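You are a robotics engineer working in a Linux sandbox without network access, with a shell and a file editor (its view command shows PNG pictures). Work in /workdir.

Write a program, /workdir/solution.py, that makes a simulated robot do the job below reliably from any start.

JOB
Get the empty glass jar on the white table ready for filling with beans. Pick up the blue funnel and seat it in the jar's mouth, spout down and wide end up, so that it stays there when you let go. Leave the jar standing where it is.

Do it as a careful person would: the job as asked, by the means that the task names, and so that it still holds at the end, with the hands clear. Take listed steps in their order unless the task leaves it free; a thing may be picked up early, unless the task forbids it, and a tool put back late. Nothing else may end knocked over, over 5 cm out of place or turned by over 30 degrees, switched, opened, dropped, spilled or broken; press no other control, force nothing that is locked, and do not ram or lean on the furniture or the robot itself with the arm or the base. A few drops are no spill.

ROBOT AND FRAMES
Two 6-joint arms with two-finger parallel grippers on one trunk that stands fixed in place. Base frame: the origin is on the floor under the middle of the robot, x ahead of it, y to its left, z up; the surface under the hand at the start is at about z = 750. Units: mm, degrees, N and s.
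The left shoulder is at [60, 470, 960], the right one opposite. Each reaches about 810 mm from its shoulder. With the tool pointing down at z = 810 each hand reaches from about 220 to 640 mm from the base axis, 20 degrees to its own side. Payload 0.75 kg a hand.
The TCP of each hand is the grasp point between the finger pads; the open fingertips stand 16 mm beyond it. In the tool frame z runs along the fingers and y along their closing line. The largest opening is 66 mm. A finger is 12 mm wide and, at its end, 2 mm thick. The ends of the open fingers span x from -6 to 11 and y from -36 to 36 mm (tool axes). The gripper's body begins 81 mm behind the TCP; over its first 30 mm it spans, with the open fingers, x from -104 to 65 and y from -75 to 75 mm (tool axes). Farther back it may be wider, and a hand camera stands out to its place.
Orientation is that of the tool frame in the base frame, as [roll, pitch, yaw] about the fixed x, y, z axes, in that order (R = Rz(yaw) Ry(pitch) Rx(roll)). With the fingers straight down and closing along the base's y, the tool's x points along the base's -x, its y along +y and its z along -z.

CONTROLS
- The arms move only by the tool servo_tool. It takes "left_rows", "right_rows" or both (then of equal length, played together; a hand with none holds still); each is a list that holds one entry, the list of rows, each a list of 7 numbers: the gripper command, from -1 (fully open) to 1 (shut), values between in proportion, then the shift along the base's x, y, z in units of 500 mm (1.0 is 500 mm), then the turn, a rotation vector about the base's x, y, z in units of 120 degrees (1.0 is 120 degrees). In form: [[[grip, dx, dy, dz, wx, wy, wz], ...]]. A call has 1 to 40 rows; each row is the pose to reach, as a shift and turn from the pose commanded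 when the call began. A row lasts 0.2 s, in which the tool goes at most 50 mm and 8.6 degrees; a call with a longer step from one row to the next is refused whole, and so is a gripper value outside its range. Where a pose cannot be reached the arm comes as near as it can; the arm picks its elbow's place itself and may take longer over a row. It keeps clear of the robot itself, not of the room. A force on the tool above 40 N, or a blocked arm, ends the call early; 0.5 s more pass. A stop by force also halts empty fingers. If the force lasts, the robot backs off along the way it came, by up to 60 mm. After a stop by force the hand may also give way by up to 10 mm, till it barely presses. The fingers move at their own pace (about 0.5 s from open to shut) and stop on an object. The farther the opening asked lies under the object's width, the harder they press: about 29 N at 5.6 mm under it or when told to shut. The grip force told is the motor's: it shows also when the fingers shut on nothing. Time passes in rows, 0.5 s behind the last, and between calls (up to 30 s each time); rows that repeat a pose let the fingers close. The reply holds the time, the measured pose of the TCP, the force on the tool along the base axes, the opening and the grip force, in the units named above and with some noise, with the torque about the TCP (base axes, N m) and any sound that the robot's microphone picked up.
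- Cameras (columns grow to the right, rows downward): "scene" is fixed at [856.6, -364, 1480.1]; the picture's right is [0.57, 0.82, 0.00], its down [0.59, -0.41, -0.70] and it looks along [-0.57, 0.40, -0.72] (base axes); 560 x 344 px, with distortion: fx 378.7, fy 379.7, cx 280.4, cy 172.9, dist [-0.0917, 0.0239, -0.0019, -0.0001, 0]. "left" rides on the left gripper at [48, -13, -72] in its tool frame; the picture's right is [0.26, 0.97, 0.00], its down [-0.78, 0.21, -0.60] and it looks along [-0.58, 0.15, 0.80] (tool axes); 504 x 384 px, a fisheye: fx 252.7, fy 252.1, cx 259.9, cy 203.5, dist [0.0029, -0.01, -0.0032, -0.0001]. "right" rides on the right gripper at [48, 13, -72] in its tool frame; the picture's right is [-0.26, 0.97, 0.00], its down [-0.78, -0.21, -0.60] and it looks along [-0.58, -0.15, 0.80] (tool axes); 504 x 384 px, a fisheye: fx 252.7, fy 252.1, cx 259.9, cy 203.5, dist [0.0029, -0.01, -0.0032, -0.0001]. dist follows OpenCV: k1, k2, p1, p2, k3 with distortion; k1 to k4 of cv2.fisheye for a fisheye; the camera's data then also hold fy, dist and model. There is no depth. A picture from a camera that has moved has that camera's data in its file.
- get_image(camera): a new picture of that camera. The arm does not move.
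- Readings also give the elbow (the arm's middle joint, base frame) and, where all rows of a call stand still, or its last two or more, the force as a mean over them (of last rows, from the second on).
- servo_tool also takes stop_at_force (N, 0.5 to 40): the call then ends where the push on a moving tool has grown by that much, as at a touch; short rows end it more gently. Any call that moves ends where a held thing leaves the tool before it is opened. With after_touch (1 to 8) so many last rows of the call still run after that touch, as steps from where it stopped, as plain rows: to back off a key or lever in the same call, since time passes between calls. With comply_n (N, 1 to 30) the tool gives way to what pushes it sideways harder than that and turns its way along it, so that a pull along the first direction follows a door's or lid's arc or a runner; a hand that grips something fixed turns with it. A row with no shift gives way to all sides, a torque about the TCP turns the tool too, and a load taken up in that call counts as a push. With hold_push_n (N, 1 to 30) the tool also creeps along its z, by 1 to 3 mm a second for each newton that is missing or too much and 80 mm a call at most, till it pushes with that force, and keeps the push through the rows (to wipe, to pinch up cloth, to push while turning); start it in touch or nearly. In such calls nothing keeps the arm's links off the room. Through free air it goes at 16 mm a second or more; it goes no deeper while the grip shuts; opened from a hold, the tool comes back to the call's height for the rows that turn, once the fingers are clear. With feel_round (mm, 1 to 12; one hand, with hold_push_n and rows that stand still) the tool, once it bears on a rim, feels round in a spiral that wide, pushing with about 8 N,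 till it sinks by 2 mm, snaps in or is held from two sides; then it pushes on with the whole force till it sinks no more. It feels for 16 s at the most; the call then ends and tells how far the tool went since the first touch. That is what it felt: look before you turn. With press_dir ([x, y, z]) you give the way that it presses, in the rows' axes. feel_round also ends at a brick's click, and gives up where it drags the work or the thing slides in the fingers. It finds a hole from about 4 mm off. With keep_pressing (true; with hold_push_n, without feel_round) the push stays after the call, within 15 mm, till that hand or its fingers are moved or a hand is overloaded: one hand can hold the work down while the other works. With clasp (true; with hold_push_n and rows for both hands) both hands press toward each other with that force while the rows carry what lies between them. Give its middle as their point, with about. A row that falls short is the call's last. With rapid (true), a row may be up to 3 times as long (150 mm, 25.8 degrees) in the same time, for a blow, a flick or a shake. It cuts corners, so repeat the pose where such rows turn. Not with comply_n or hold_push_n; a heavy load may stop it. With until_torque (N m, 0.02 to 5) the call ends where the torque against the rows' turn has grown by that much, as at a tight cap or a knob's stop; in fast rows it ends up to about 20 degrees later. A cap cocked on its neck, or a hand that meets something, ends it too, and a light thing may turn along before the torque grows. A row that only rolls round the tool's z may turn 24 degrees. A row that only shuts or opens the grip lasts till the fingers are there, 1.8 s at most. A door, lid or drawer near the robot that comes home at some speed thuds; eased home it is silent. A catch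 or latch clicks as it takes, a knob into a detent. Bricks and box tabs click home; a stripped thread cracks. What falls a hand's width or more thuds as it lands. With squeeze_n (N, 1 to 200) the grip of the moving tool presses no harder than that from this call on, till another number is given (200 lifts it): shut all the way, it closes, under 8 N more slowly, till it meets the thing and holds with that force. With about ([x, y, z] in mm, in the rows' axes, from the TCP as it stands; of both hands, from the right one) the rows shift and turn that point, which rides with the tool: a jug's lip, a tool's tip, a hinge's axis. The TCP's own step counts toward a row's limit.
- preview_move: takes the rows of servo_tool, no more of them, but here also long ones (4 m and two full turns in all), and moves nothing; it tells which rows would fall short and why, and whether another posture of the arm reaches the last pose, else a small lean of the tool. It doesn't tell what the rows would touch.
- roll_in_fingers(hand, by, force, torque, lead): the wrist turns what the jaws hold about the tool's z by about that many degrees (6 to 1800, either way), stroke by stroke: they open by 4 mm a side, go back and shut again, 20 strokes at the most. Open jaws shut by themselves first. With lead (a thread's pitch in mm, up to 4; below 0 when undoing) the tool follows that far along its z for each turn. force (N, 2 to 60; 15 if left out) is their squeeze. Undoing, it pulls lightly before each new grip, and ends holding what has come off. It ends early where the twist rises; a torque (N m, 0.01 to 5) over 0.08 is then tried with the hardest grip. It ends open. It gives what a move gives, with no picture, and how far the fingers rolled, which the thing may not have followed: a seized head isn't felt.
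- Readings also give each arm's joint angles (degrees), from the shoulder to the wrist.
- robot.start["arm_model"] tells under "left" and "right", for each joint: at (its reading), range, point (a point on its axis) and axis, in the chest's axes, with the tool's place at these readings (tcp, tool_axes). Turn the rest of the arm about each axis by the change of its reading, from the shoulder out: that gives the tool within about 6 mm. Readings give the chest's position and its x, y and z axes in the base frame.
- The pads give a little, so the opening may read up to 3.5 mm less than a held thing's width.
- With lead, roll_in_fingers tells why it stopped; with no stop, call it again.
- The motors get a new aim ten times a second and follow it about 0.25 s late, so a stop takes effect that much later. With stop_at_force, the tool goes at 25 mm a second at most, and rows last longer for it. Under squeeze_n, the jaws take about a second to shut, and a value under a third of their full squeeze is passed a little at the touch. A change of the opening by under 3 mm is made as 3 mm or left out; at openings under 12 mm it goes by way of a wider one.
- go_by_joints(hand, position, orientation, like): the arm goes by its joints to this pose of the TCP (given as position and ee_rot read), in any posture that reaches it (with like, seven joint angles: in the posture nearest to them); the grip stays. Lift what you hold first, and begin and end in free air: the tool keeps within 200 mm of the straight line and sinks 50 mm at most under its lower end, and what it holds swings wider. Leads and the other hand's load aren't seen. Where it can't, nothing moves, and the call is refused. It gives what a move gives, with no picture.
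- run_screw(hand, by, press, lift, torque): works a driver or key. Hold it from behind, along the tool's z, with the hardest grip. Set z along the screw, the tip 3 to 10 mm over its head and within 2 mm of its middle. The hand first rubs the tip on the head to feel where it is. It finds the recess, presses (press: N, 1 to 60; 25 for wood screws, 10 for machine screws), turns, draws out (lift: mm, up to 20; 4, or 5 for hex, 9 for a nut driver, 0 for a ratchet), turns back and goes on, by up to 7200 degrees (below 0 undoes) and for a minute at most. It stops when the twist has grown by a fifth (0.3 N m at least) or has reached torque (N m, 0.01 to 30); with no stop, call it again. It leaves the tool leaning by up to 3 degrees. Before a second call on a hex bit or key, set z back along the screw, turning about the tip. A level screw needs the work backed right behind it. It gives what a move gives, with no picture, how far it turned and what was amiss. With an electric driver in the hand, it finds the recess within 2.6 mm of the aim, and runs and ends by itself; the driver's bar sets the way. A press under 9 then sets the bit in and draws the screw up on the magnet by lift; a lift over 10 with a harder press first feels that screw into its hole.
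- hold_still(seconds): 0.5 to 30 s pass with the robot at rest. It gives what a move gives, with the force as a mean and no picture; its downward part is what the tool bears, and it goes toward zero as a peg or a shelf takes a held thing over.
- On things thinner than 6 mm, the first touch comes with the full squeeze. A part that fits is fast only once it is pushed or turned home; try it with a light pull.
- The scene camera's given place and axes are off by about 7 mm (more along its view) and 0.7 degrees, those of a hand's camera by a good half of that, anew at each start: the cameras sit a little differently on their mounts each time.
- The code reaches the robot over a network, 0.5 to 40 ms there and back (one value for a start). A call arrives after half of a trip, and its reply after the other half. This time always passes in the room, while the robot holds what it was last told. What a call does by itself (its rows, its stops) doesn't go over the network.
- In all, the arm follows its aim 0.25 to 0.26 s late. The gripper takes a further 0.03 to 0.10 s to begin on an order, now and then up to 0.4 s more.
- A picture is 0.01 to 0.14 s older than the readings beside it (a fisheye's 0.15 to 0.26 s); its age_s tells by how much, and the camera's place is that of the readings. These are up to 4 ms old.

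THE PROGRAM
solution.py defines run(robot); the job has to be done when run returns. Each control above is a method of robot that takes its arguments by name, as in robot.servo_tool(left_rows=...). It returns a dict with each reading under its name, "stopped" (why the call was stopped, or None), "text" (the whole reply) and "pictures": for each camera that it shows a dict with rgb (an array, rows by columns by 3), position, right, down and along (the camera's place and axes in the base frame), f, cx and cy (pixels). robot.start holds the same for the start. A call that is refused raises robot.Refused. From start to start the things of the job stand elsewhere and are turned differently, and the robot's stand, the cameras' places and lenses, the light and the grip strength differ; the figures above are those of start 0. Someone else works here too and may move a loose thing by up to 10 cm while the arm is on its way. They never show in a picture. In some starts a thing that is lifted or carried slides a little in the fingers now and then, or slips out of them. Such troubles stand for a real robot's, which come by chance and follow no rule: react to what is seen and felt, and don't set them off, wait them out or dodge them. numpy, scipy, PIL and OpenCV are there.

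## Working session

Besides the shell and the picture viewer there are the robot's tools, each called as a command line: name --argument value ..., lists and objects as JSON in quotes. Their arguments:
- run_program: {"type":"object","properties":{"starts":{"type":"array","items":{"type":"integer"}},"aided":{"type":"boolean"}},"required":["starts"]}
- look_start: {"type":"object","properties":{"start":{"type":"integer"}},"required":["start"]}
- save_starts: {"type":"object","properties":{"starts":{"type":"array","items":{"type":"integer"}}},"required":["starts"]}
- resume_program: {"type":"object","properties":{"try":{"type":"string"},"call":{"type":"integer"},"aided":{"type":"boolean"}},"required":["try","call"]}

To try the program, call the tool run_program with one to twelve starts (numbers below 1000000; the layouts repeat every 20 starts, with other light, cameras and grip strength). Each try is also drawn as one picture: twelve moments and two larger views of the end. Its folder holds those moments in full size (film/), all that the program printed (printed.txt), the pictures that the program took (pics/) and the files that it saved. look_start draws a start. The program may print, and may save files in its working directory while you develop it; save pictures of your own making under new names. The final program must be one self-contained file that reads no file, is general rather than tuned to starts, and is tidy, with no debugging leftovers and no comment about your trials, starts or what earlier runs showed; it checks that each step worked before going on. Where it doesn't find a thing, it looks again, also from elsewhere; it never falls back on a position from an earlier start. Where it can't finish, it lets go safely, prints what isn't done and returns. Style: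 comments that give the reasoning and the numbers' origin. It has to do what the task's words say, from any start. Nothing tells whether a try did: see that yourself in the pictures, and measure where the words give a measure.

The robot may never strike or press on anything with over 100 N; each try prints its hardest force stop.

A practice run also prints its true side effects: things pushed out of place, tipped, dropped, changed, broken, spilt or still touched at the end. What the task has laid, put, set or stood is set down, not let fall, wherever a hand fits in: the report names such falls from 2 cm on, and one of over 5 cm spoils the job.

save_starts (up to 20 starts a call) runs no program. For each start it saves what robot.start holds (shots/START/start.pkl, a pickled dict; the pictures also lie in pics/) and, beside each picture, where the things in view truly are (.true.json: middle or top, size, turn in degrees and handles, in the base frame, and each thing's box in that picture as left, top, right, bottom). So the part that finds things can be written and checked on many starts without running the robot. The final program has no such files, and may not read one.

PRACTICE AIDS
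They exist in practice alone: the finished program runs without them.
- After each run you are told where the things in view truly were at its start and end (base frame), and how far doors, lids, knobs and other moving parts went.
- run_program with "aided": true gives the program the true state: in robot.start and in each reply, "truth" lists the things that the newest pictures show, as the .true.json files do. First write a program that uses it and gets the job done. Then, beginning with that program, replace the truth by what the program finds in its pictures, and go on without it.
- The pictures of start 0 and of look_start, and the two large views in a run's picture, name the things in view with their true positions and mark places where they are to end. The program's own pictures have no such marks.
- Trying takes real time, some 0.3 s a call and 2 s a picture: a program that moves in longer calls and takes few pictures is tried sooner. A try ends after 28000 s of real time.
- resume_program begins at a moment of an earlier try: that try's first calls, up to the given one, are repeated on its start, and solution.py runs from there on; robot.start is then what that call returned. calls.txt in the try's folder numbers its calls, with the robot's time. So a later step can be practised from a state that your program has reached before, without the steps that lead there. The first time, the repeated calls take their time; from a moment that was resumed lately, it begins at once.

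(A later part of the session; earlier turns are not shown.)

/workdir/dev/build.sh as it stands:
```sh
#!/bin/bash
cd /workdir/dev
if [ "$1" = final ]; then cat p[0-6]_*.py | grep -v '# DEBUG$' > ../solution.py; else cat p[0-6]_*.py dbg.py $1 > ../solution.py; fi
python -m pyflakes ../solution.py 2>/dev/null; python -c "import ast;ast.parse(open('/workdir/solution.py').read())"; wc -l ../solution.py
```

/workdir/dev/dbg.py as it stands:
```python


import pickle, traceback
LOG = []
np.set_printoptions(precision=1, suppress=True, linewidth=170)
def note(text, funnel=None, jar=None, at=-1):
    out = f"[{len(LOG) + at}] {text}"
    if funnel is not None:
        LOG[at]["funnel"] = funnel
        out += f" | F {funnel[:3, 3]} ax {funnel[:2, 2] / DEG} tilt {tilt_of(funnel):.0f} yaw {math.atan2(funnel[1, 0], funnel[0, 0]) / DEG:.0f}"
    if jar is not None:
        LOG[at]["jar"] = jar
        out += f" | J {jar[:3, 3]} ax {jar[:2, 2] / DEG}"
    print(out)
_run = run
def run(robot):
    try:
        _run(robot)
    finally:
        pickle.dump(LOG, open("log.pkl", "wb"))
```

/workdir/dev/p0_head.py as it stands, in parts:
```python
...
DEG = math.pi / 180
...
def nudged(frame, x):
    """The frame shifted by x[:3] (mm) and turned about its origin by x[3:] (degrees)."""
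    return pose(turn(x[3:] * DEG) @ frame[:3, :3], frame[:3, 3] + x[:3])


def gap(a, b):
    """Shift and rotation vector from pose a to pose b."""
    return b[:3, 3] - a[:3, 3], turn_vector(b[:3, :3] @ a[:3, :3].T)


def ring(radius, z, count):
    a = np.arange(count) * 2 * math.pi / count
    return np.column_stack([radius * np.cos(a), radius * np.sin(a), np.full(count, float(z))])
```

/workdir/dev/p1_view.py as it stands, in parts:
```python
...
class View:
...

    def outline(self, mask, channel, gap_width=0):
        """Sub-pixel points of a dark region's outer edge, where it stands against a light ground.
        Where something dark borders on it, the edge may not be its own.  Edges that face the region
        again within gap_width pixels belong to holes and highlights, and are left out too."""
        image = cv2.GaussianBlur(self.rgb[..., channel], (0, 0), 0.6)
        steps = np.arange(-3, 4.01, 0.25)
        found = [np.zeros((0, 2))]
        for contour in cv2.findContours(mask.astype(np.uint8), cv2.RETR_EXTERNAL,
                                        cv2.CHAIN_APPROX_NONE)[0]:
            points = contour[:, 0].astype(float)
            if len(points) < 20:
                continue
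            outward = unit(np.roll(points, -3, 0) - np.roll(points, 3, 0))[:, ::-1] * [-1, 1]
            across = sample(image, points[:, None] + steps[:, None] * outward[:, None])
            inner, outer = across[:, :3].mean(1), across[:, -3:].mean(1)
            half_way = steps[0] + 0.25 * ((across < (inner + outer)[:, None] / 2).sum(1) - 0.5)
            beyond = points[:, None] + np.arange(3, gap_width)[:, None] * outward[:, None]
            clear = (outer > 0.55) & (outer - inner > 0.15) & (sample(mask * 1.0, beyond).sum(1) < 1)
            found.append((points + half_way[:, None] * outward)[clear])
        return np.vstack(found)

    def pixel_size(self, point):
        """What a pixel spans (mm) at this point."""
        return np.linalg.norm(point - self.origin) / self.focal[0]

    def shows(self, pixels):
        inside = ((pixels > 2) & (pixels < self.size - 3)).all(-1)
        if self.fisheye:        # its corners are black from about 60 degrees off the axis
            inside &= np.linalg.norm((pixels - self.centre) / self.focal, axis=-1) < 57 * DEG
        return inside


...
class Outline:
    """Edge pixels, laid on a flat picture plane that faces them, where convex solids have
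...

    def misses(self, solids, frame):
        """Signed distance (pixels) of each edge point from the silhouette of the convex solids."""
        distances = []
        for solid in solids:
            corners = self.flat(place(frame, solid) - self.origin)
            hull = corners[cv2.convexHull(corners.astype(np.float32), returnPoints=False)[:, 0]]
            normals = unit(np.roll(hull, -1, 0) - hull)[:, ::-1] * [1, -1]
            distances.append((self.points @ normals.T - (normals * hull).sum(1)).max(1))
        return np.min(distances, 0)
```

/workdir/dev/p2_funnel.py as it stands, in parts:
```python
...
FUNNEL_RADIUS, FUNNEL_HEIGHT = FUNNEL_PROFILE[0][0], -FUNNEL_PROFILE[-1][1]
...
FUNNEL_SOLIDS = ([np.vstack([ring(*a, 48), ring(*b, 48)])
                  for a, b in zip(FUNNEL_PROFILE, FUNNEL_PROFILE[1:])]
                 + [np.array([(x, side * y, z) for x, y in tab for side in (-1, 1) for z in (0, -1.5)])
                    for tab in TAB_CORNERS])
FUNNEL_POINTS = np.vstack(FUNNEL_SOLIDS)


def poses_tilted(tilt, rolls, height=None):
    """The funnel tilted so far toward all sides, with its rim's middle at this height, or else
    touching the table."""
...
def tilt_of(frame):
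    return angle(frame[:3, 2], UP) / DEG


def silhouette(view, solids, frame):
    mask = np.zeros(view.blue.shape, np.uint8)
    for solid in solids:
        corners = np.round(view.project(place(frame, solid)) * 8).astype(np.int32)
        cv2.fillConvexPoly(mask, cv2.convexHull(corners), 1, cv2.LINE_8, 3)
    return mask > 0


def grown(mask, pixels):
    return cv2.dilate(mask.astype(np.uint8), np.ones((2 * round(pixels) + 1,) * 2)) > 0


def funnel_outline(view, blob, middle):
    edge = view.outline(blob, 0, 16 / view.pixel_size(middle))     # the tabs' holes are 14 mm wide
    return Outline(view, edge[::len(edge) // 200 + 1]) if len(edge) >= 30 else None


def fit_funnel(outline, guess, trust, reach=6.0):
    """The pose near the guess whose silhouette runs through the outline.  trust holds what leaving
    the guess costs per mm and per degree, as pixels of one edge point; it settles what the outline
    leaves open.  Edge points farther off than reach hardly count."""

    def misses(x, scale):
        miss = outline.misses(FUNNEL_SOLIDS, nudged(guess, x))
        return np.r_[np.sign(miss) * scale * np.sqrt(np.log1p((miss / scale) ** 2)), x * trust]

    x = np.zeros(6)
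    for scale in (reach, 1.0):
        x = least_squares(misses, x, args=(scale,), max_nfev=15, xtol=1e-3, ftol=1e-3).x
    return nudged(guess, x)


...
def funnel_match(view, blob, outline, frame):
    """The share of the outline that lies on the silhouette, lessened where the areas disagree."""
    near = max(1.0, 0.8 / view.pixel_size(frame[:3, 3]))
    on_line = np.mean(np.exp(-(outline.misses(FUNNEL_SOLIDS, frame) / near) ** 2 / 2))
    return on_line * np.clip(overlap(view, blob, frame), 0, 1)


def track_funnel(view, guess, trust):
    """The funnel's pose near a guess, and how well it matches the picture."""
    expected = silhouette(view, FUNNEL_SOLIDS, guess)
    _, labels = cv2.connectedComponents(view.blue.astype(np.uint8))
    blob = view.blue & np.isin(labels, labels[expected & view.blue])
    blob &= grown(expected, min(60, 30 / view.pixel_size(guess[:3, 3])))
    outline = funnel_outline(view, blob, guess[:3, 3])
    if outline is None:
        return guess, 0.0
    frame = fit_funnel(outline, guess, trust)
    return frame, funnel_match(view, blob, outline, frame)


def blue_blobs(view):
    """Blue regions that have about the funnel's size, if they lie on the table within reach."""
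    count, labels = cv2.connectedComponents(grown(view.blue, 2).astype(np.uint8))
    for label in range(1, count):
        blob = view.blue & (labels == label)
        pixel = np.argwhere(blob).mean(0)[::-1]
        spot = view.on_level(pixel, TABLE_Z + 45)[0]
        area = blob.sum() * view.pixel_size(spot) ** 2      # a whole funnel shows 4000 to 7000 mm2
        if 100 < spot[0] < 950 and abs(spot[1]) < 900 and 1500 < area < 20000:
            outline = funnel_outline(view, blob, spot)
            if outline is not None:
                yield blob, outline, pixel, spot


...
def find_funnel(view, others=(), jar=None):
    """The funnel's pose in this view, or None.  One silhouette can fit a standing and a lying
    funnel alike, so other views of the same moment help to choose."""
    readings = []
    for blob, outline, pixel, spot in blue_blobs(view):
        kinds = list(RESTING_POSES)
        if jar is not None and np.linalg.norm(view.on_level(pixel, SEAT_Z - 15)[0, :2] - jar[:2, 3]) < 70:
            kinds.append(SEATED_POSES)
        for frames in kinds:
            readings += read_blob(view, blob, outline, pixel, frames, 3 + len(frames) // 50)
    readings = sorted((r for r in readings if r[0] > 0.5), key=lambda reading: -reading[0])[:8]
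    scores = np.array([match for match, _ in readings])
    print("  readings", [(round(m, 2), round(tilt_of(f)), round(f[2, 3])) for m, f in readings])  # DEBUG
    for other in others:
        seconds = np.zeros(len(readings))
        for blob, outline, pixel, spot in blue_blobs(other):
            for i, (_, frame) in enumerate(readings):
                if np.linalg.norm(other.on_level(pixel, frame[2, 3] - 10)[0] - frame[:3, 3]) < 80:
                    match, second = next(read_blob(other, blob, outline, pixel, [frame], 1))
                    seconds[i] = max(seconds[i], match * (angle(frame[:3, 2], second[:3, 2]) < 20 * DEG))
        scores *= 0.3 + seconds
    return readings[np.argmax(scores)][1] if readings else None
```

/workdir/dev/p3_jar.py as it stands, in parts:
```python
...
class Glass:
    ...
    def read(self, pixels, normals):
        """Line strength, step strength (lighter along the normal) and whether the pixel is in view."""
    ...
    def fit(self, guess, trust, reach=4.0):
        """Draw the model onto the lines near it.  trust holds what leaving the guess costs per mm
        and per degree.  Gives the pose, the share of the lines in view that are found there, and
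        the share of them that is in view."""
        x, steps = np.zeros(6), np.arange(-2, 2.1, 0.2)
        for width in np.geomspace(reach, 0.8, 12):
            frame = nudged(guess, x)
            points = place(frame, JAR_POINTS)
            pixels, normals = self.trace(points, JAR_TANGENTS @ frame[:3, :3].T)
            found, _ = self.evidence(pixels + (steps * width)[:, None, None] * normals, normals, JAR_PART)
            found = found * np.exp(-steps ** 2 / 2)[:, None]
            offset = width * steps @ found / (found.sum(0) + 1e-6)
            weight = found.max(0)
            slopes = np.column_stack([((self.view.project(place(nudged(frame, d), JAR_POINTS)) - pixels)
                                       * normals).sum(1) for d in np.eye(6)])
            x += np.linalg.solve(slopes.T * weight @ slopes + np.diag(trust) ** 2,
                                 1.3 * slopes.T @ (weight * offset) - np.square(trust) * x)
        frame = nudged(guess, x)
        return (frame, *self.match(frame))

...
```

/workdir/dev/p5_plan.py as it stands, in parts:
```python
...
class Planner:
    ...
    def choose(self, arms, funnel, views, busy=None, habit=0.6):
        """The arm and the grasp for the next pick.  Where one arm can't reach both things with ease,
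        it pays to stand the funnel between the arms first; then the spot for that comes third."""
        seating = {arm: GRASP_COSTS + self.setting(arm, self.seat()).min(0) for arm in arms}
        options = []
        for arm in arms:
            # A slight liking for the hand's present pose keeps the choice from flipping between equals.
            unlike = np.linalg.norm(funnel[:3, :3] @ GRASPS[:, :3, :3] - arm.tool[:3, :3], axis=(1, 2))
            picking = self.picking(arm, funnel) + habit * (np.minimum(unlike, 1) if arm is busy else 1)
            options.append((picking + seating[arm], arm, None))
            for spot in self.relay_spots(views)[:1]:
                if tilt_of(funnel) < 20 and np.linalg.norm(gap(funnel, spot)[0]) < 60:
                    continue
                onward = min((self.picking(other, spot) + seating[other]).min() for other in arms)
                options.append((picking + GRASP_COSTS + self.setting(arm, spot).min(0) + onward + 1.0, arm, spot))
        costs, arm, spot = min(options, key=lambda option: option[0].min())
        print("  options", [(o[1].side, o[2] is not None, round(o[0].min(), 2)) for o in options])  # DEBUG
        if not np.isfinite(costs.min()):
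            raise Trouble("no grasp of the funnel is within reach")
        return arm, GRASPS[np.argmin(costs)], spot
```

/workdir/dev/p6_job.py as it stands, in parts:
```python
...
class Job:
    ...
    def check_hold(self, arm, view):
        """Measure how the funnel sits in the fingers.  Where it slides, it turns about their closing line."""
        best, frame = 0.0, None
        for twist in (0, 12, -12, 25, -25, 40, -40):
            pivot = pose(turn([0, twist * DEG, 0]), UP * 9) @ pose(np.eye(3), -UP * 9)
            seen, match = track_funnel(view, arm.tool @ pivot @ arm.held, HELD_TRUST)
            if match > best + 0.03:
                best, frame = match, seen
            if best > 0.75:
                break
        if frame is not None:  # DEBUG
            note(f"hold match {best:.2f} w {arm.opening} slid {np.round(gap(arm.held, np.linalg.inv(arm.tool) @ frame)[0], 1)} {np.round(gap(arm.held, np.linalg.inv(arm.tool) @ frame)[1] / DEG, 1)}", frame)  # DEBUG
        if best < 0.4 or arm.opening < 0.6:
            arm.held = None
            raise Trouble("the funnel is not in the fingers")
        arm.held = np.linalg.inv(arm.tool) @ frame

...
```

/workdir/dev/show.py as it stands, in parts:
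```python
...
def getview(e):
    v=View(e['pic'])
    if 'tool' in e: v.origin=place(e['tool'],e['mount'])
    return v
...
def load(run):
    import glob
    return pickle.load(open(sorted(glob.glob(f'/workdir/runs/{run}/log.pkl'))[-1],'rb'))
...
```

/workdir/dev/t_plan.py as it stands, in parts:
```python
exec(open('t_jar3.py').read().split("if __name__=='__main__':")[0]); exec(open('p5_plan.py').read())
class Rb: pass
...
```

View /workdir/v/z.png

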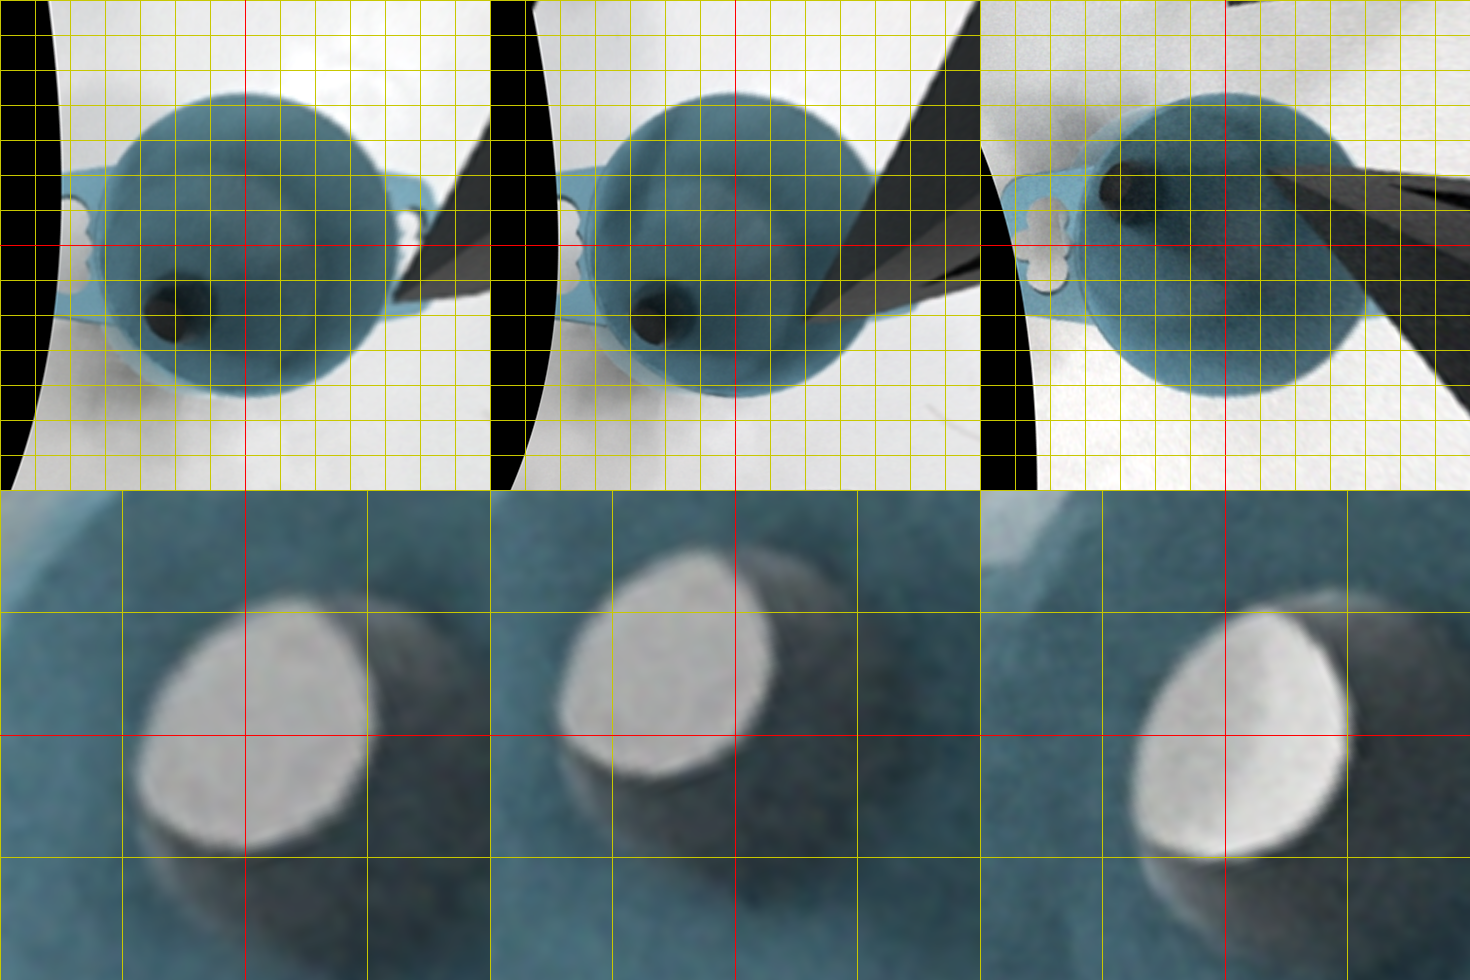

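```bash
cd /workdir/dev; python - <<'EOF'
s=open('p1_view.py').read()
s=s.replace('''    def outline(self, mask, channel, gap_width=0):
        """Sub-pixel points of a dark region's outer edge, where it stands against a light ground.''','''    def outline(self, mask, channel, gap_width=0, contours=cv2.RETR_EXTERNAL):
        """Sub-pixel points of a dark region's outer edge, where it stands against a light ground.''')
s=s.replace('''cv2.findContours(mask.astype(np.uint8), cv2.RETR_EXTERNAL,
                                        cv2.CHAIN_APPROX_NONE)[0]:''','''cv2.findContours(mask.astype(np.uint8), contours, cv2.CHAIN_APPROX_NONE)[0]:''')
s=s.replace('''    def misses(self, solids, frame):
        """Signed distance (pixels) of each edge point from the silhouette of the convex solids."""''','''    def misses(self, solids, frame, join=np.min):
        """Signed distance (pixels) of each edge point from the silhouette of the convex solids:
        from that of all together, or with np.max from the part that they have in common."""''')
s=s.replace("return np.min(distances, 0)","return join(distances, 0)")
open('p1_view.py','w').write(s)
s=open('p2_funnel.py').read()
s=s.replace('''FUNNEL_POINTS = np.vstack(FUNNEL_SOLIDS)
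''','''FUNNEL_POINTS = np.vstack(FUNNEL_SOLIDS)
TAB_HOLES = [np.array([*itertools.product(xs, (-y, y), [0])]) for xs, y in (((-63, -42), 17), ((42, 53), 13))]
# Looking in, the table shows through where the rim, the throat and the spout's end all leave it free.
BORE = [ring(42.3, 0, 48), ring(13.6, -52, 32), ring(10.1, -FUNNEL_HEIGHT, 32)]
''')
s=s.replace('''def fit_funnel(outline, guess, trust, reach=6.0):
    """The pose near the guess whose silhouette runs through the outline.''','''def bore_outline(view, frame):
    """The edge of the light patch in the spout, if one shows.  It tells the tilt far better than
    the rim does."""
    inside = ~grown(~silhouette(view, BORE[:1], frame), 4)
    near = grown(silhouette(view, BORE[2:], frame), 8 / view.pixel_size(frame[:3, 3])) & inside
    count, labels = cv2.connectedComponents((view.rgb[..., 0] > 0.55).astype(np.uint8))
    total, within = (np.bincount(part.ravel(), minlength=count) for part in (labels, labels[near]))
    patch = labels == np.argmax(within * (within > 0.8 * total))
    if not 60 < patch.sum() < near.sum():
        return None
    edge = view.outline(grown(patch, 6) & ~patch, 0, contours=cv2.RETR_LIST)
    return Outline(view, edge) if len(edge) >= 20 else None


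def fit_funnel(outline, guess, trust, bore=None, reach=6.0):
    """The pose near the guess whose silhouette runs through the outline.''')
s=s.replace('''        miss = outline.misses(FUNNEL_SOLIDS, nudged(guess, x))
''','''        frame = nudged(guess, x)
        miss = np.r_[outline.misses(FUNNEL_SOLIDS, frame), bore.misses(BORE, frame, np.max) if bore else []]
''')
a=s.index('def track_funnel'); b=s.index('def blue_blobs')
s=s[:a]+'''def track_funnel(view, guess, trust):
    """The funnel's pose near a guess, and how well it matches the picture."""
    expected = silhouette(view, FUNNEL_SOLIDS, guess)
    _, labels = cv2.connectedComponents(view.blue.astype(np.uint8))
    blob = view.blue & np.isin(labels, labels[expected & view.blue])
    blob &= grown(expected, min(60, 30 / view.pixel_size(guess[:3, 3])))
    frame, match = guess, 0.0
    for reach in (6.0, 2.0):        # the first fit tells where the holes are
        outline = funnel_outline(view, blob | silhouette(view, TAB_HOLES, frame), guess[:3, 3])
        if outline is not None:
            frame = fit_funnel(outline, guess, trust, bore_outline(view, frame), reach, frame)
            match = funnel_match(view, blob, outline, frame)
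    return frame, match


'''+s[b:]
s=s.replace("def fit_funnel(outline, guess, trust, bore=None, reach=6.0):","def fit_funnel(outline, guess, trust, bore=None, reach=6.0, start=None):")
s=s.replace('''    x = np.zeros(6)
    for scale in (reach, 1.0):''','''    shift, spin = gap(guess, guess if start is None else start)
    x = np.r_[shift, spin / DEG]
    for scale in (reach, 1.0):''')
open('p2_funnel.py','w').write(s)
EOF
cat > t_held.py <<'EOF'
import sys,time; args=sys.argv[1:]; sys.argv=['x']
exec(open('show.py').read().split("if __name__")[0])
HELD_TRUST = [0.3, 0.3, 0.3, 0.4, 0.4, 0.4]
for a in args:
    run,_,idx=a.partition(':'); L=load(run); H=None
    for i in eval(f'[{idx}]'):
        e=L[i]; v=getview(e)
        if H is None: H=H0=np.linalg.inv(e['tool'])@e['funnel']
        t=time.time(); F,m=track_funnel(v,e['tool']@H,HELD_TRUST); H=np.linalg.inv(e['tool'])@F
        b=bore_outline(v,F); s,r=gap(H0,H)
        print(i,round(m,2),s,r/DEG,None if b is None else (len(b.points),[np.median(x[x>=b.misses(BORE,F,np.max)]).round(2) for x in [b.misses([k],F) for k in BORE]],np.std(b.misses(BORE,F,np.max)).round(2)),round(time.time()-t,2))
    print()
EOF
python t_held.py "006_start0:*range(8,20)" "006_start0:*range(28,36)" "006_start0:*range(45,53)" "006_start1:*range(8,15)" 2>&1 | grep -v -i -e warn -e "ret = " -e "return _m" | sed 's/np.float64//g'
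```

```text
8 0.84 [-0.1  0.2  0.1] [ 0.2 -0.  -0.3] None 0.07
9 0.81 [-0.   0.2  0.1] [ 0.4  0.1 -0.5] (70, [(nan), (-5.61), (-0.22)], (2.41)) 0.07
10 0.8 [0.1 0.2 0.1] [ 0.3  0.1 -0.2] (70, [(nan), (-5.26), (-0.22)], (2.34)) 0.07
11 0.8 [0.1 0.2 0. ] [ 0.3  0.1 -0.3] (66, [(nan), (-5.41), (-0.2)], (2.37)) 0.07
12 0.82 [0.1 0.1 0. ] [ 0.4  0.1 -0.2] (65, [(nan), (-5.46), (-0.19)], (2.36)) 0.06
13 0.81 [0.2 0.1 0.1] [ 0.4  0.1 -0.2] (65, [(nan), (-5.13), (-0.18)], (2.3)) 0.07
14 0.81 [0.1 0.1 0. ] [ 0.4  0.  -0.3] (57, [(nan), (-5.17), (-0.42)], (2.23)) 0.07
15 0.82 [0.1 0.1 0.1] [ 0.4  0.  -0.2] None 0.06
16 0.83 [-0.1  0.1  0.1] [ 0.4  0.1 -0. ] None 0.06
17 0.82 [-1.5 -0.6  0.3] [0.4 1.7 2.1] None 0.05
18 0.85 [-1.4 -0.4 -0.5] [1.4 1.5 1.9] None 0.05
19 0.86 [-2.1 -0.5 -1.1] [2.3 1.9 2.1] None 0.05

28 0.79 [-0.  0. -0.] [ 0.   0.1 -0.1] None 0.05
29 0.72 [ 1.4 -1.1  0. ] [-1.3 -1.2  2.2] (66, [(nan), (-5.97), (-0.17)], (2.56)) 0.06
30 0.75 [ 1.3 -1.3  0.4] [-2.2 -1.1  2.8] (65, [(nan), (-5.7), (-0.75)], (2.53)) 0.08
31 0.72 [ 1.3 -1.1  0.3] [-2.1 -1.3  2.7] (63, [(nan), (-5.46), (-0.87)], (2.35)) 0.09
32 0.73 [ 1.4 -1.2  0.4] [-2.  -1.3  2.6] (65, [(nan), (-5.37), (-0.81)], (2.34)) 0.08
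33 0.72 [ 1.3 -1.2  0.5] [-2.2 -1.4  2.7] (64, [(nan), (-5.32), (-0.87)], (2.36)) 0.09
34 0.79 [ 1.3 -1.4  0.4] [-2.1 -1.2  2.8] (80, [(nan), (-4.6), (-0.26)], (3.34)) 0.08
35 0.81 [ 1.3 -1.4  0.4] [-2.1 -1.2  2.6] (84, [(nan), (-4.82), (-0.21)], (3.64)) 0.09

45 0.89 [-0.  -0.1  0. ] [-0.   0.5 -0. ] (82, [(nan), (0.98), (0.24)], (0.43)) 0.07
46 0.87 [-0.1 -0.1  0.1] [0.1 0.5 0.1] (83, [(nan), (1.04), (0.3)], (0.43)) 0.06
47 0.85 [ 0.1 -0.1  0.1] [ 0.1  0.3 -0.2] (86, [(nan), (0.99), (0.37)], (0.38)) 0.08
48 0.89 [-0.2 -0.   0.2] [0.2 0.6 0.2] (82, [(nan), (1.08), (0.24)], (0.44)) 0.06
49 0.88 [-0.  -0.   0.3] [ 0.2  0.5 -0. ] (85, [(nan), (1.1), (0.27)], (0.45)) 0.06
50 0.87 [0.1 0.1 0.2] [0.1 0.6 0. ] (85, [(nan), (0.97), (0.26)], (0.4)) 0.07
51 0.83 [ 0.1 -0.1  0.1] [0.2 0.4 0.1] (83, [(nan), (0.84), (0.3)], (0.35)) 0.08
52 0.89 [-0.  -0.   0.2] [ 0.2  0.6 -0.1] (82, [(nan), (0.96), (0.25)], (0.4)) 0.06

8 0.85 [0. 0. 0.] [ 0. -0. -0.] None 0.05
9 0.77 [-0.2  0.1  0.2] [ 0.7  0.  -0.5] None 0.09
10 0.77 [-0.  -0.2 -0.1] [ 0.1 -1.3  1. ] None 0.11
11 0.75 [ 0.  -0.1 -0.1] [-0.  -1.3  1.2] None 0.07
12 0.76 [ 0.1 -0.2 -0.1] [-0.  -1.3  1.2] None 0.07
13 0.75 [ 0.1 -0.2 -0.1] [-0.  -1.3  1.3] None 0.08
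14 0.76 [ 0.1 -0.1 -0. ] [-0.  -1.2  1.2] None 0.08
```

```bash
cd /workdir/dev; cat > t_bore.py <<'EOF'
import sys,time; sys.argv=['x']
exec(open('show.py').read().split("if __name__")[0])
HELD_TRUST = [0.3, 0.3, 0.3, 0.4, 0.4, 0.4]
L=load('006_start0'); data=[]
for i,j in ((9,9),(11,9),(29,29),(32,29),(35,29),(46,46),(48,46),(53,53),(36,36),(42,42),(43,43)):
    e=L[i]; v=getview(e); F,m=track_funnel(v,e['tool']@np.linalg.inv(L[j]['tool'])@L[j]['funnel'],HELD_TRUST); b=bore_outline(v,F)
    if b: data.append((b,F))
def res(p): return np.concatenate([b.misses([ring(p[0],0,48),ring(p[1],p[2],32),ring(p[3],-72,32)],F,np.max) for b,F in data])
for r0 in (40,41):
    r=least_squares(res,[r0,13.6,-52,10.1],loss='cauchy'); print(len(data),r.x.round(2),np.std(r.fun),np.percentile(r.fun,[5,25,50,75,95]))
EOF
python t_bore.py
```

```text
11 [ 39.9  14.3 -51.7  10.2] 0.9726356119876147 [-1.1 -0.2  0.   0.3  0.9]
11 [ 39.9  14.3 -51.7  10.2] 0.9726356186210235 [-1.1 -0.2  0.   0.3  0.9]
```

```bash
cd /workdir/dev; python - <<'EOF'
s=open('p2_funnel.py').read()
s=s.replace("BORE = [ring(42.3, 0, 48), ring(13.6, -52, 32), ring(10.1, -FUNNEL_HEIGHT, 32)]","BORE = [ring(39.9, 0, 48), ring(14.3, -51.7, 32), ring(10.2, -FUNNEL_HEIGHT, 32)]")
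s=s.replace("inside = ~grown(~silhouette(view, BORE[:1], frame), 4)","inside = silhouette(view, FUNNEL_SOLIDS[:3], frame)")
s=s.replace("[(round(m, 2), round(tilt_of(f))","[(round(float(m), 2), round(tilt_of(f))")
open('p2_funnel.py','w').write(s)
s=open('p5_plan.py').read()
s=s.replace("round(o[0].min(), 2))","round(float(o[0].min()), 2))")
open('p5_plan.py','w').write(s)
s=open('p6_job.py').read()
s=s.replace('''            if match > best + 0.03:
                best, frame = match, seen
            if best > 0.75:
''','''            if match > best + 0.1:
                best, frame = match, seen
            if best > 0.65:
''')
open('p6_job.py','w').write(s)
EOF
./build.sh
```

```text
1125 ../solution.py
```

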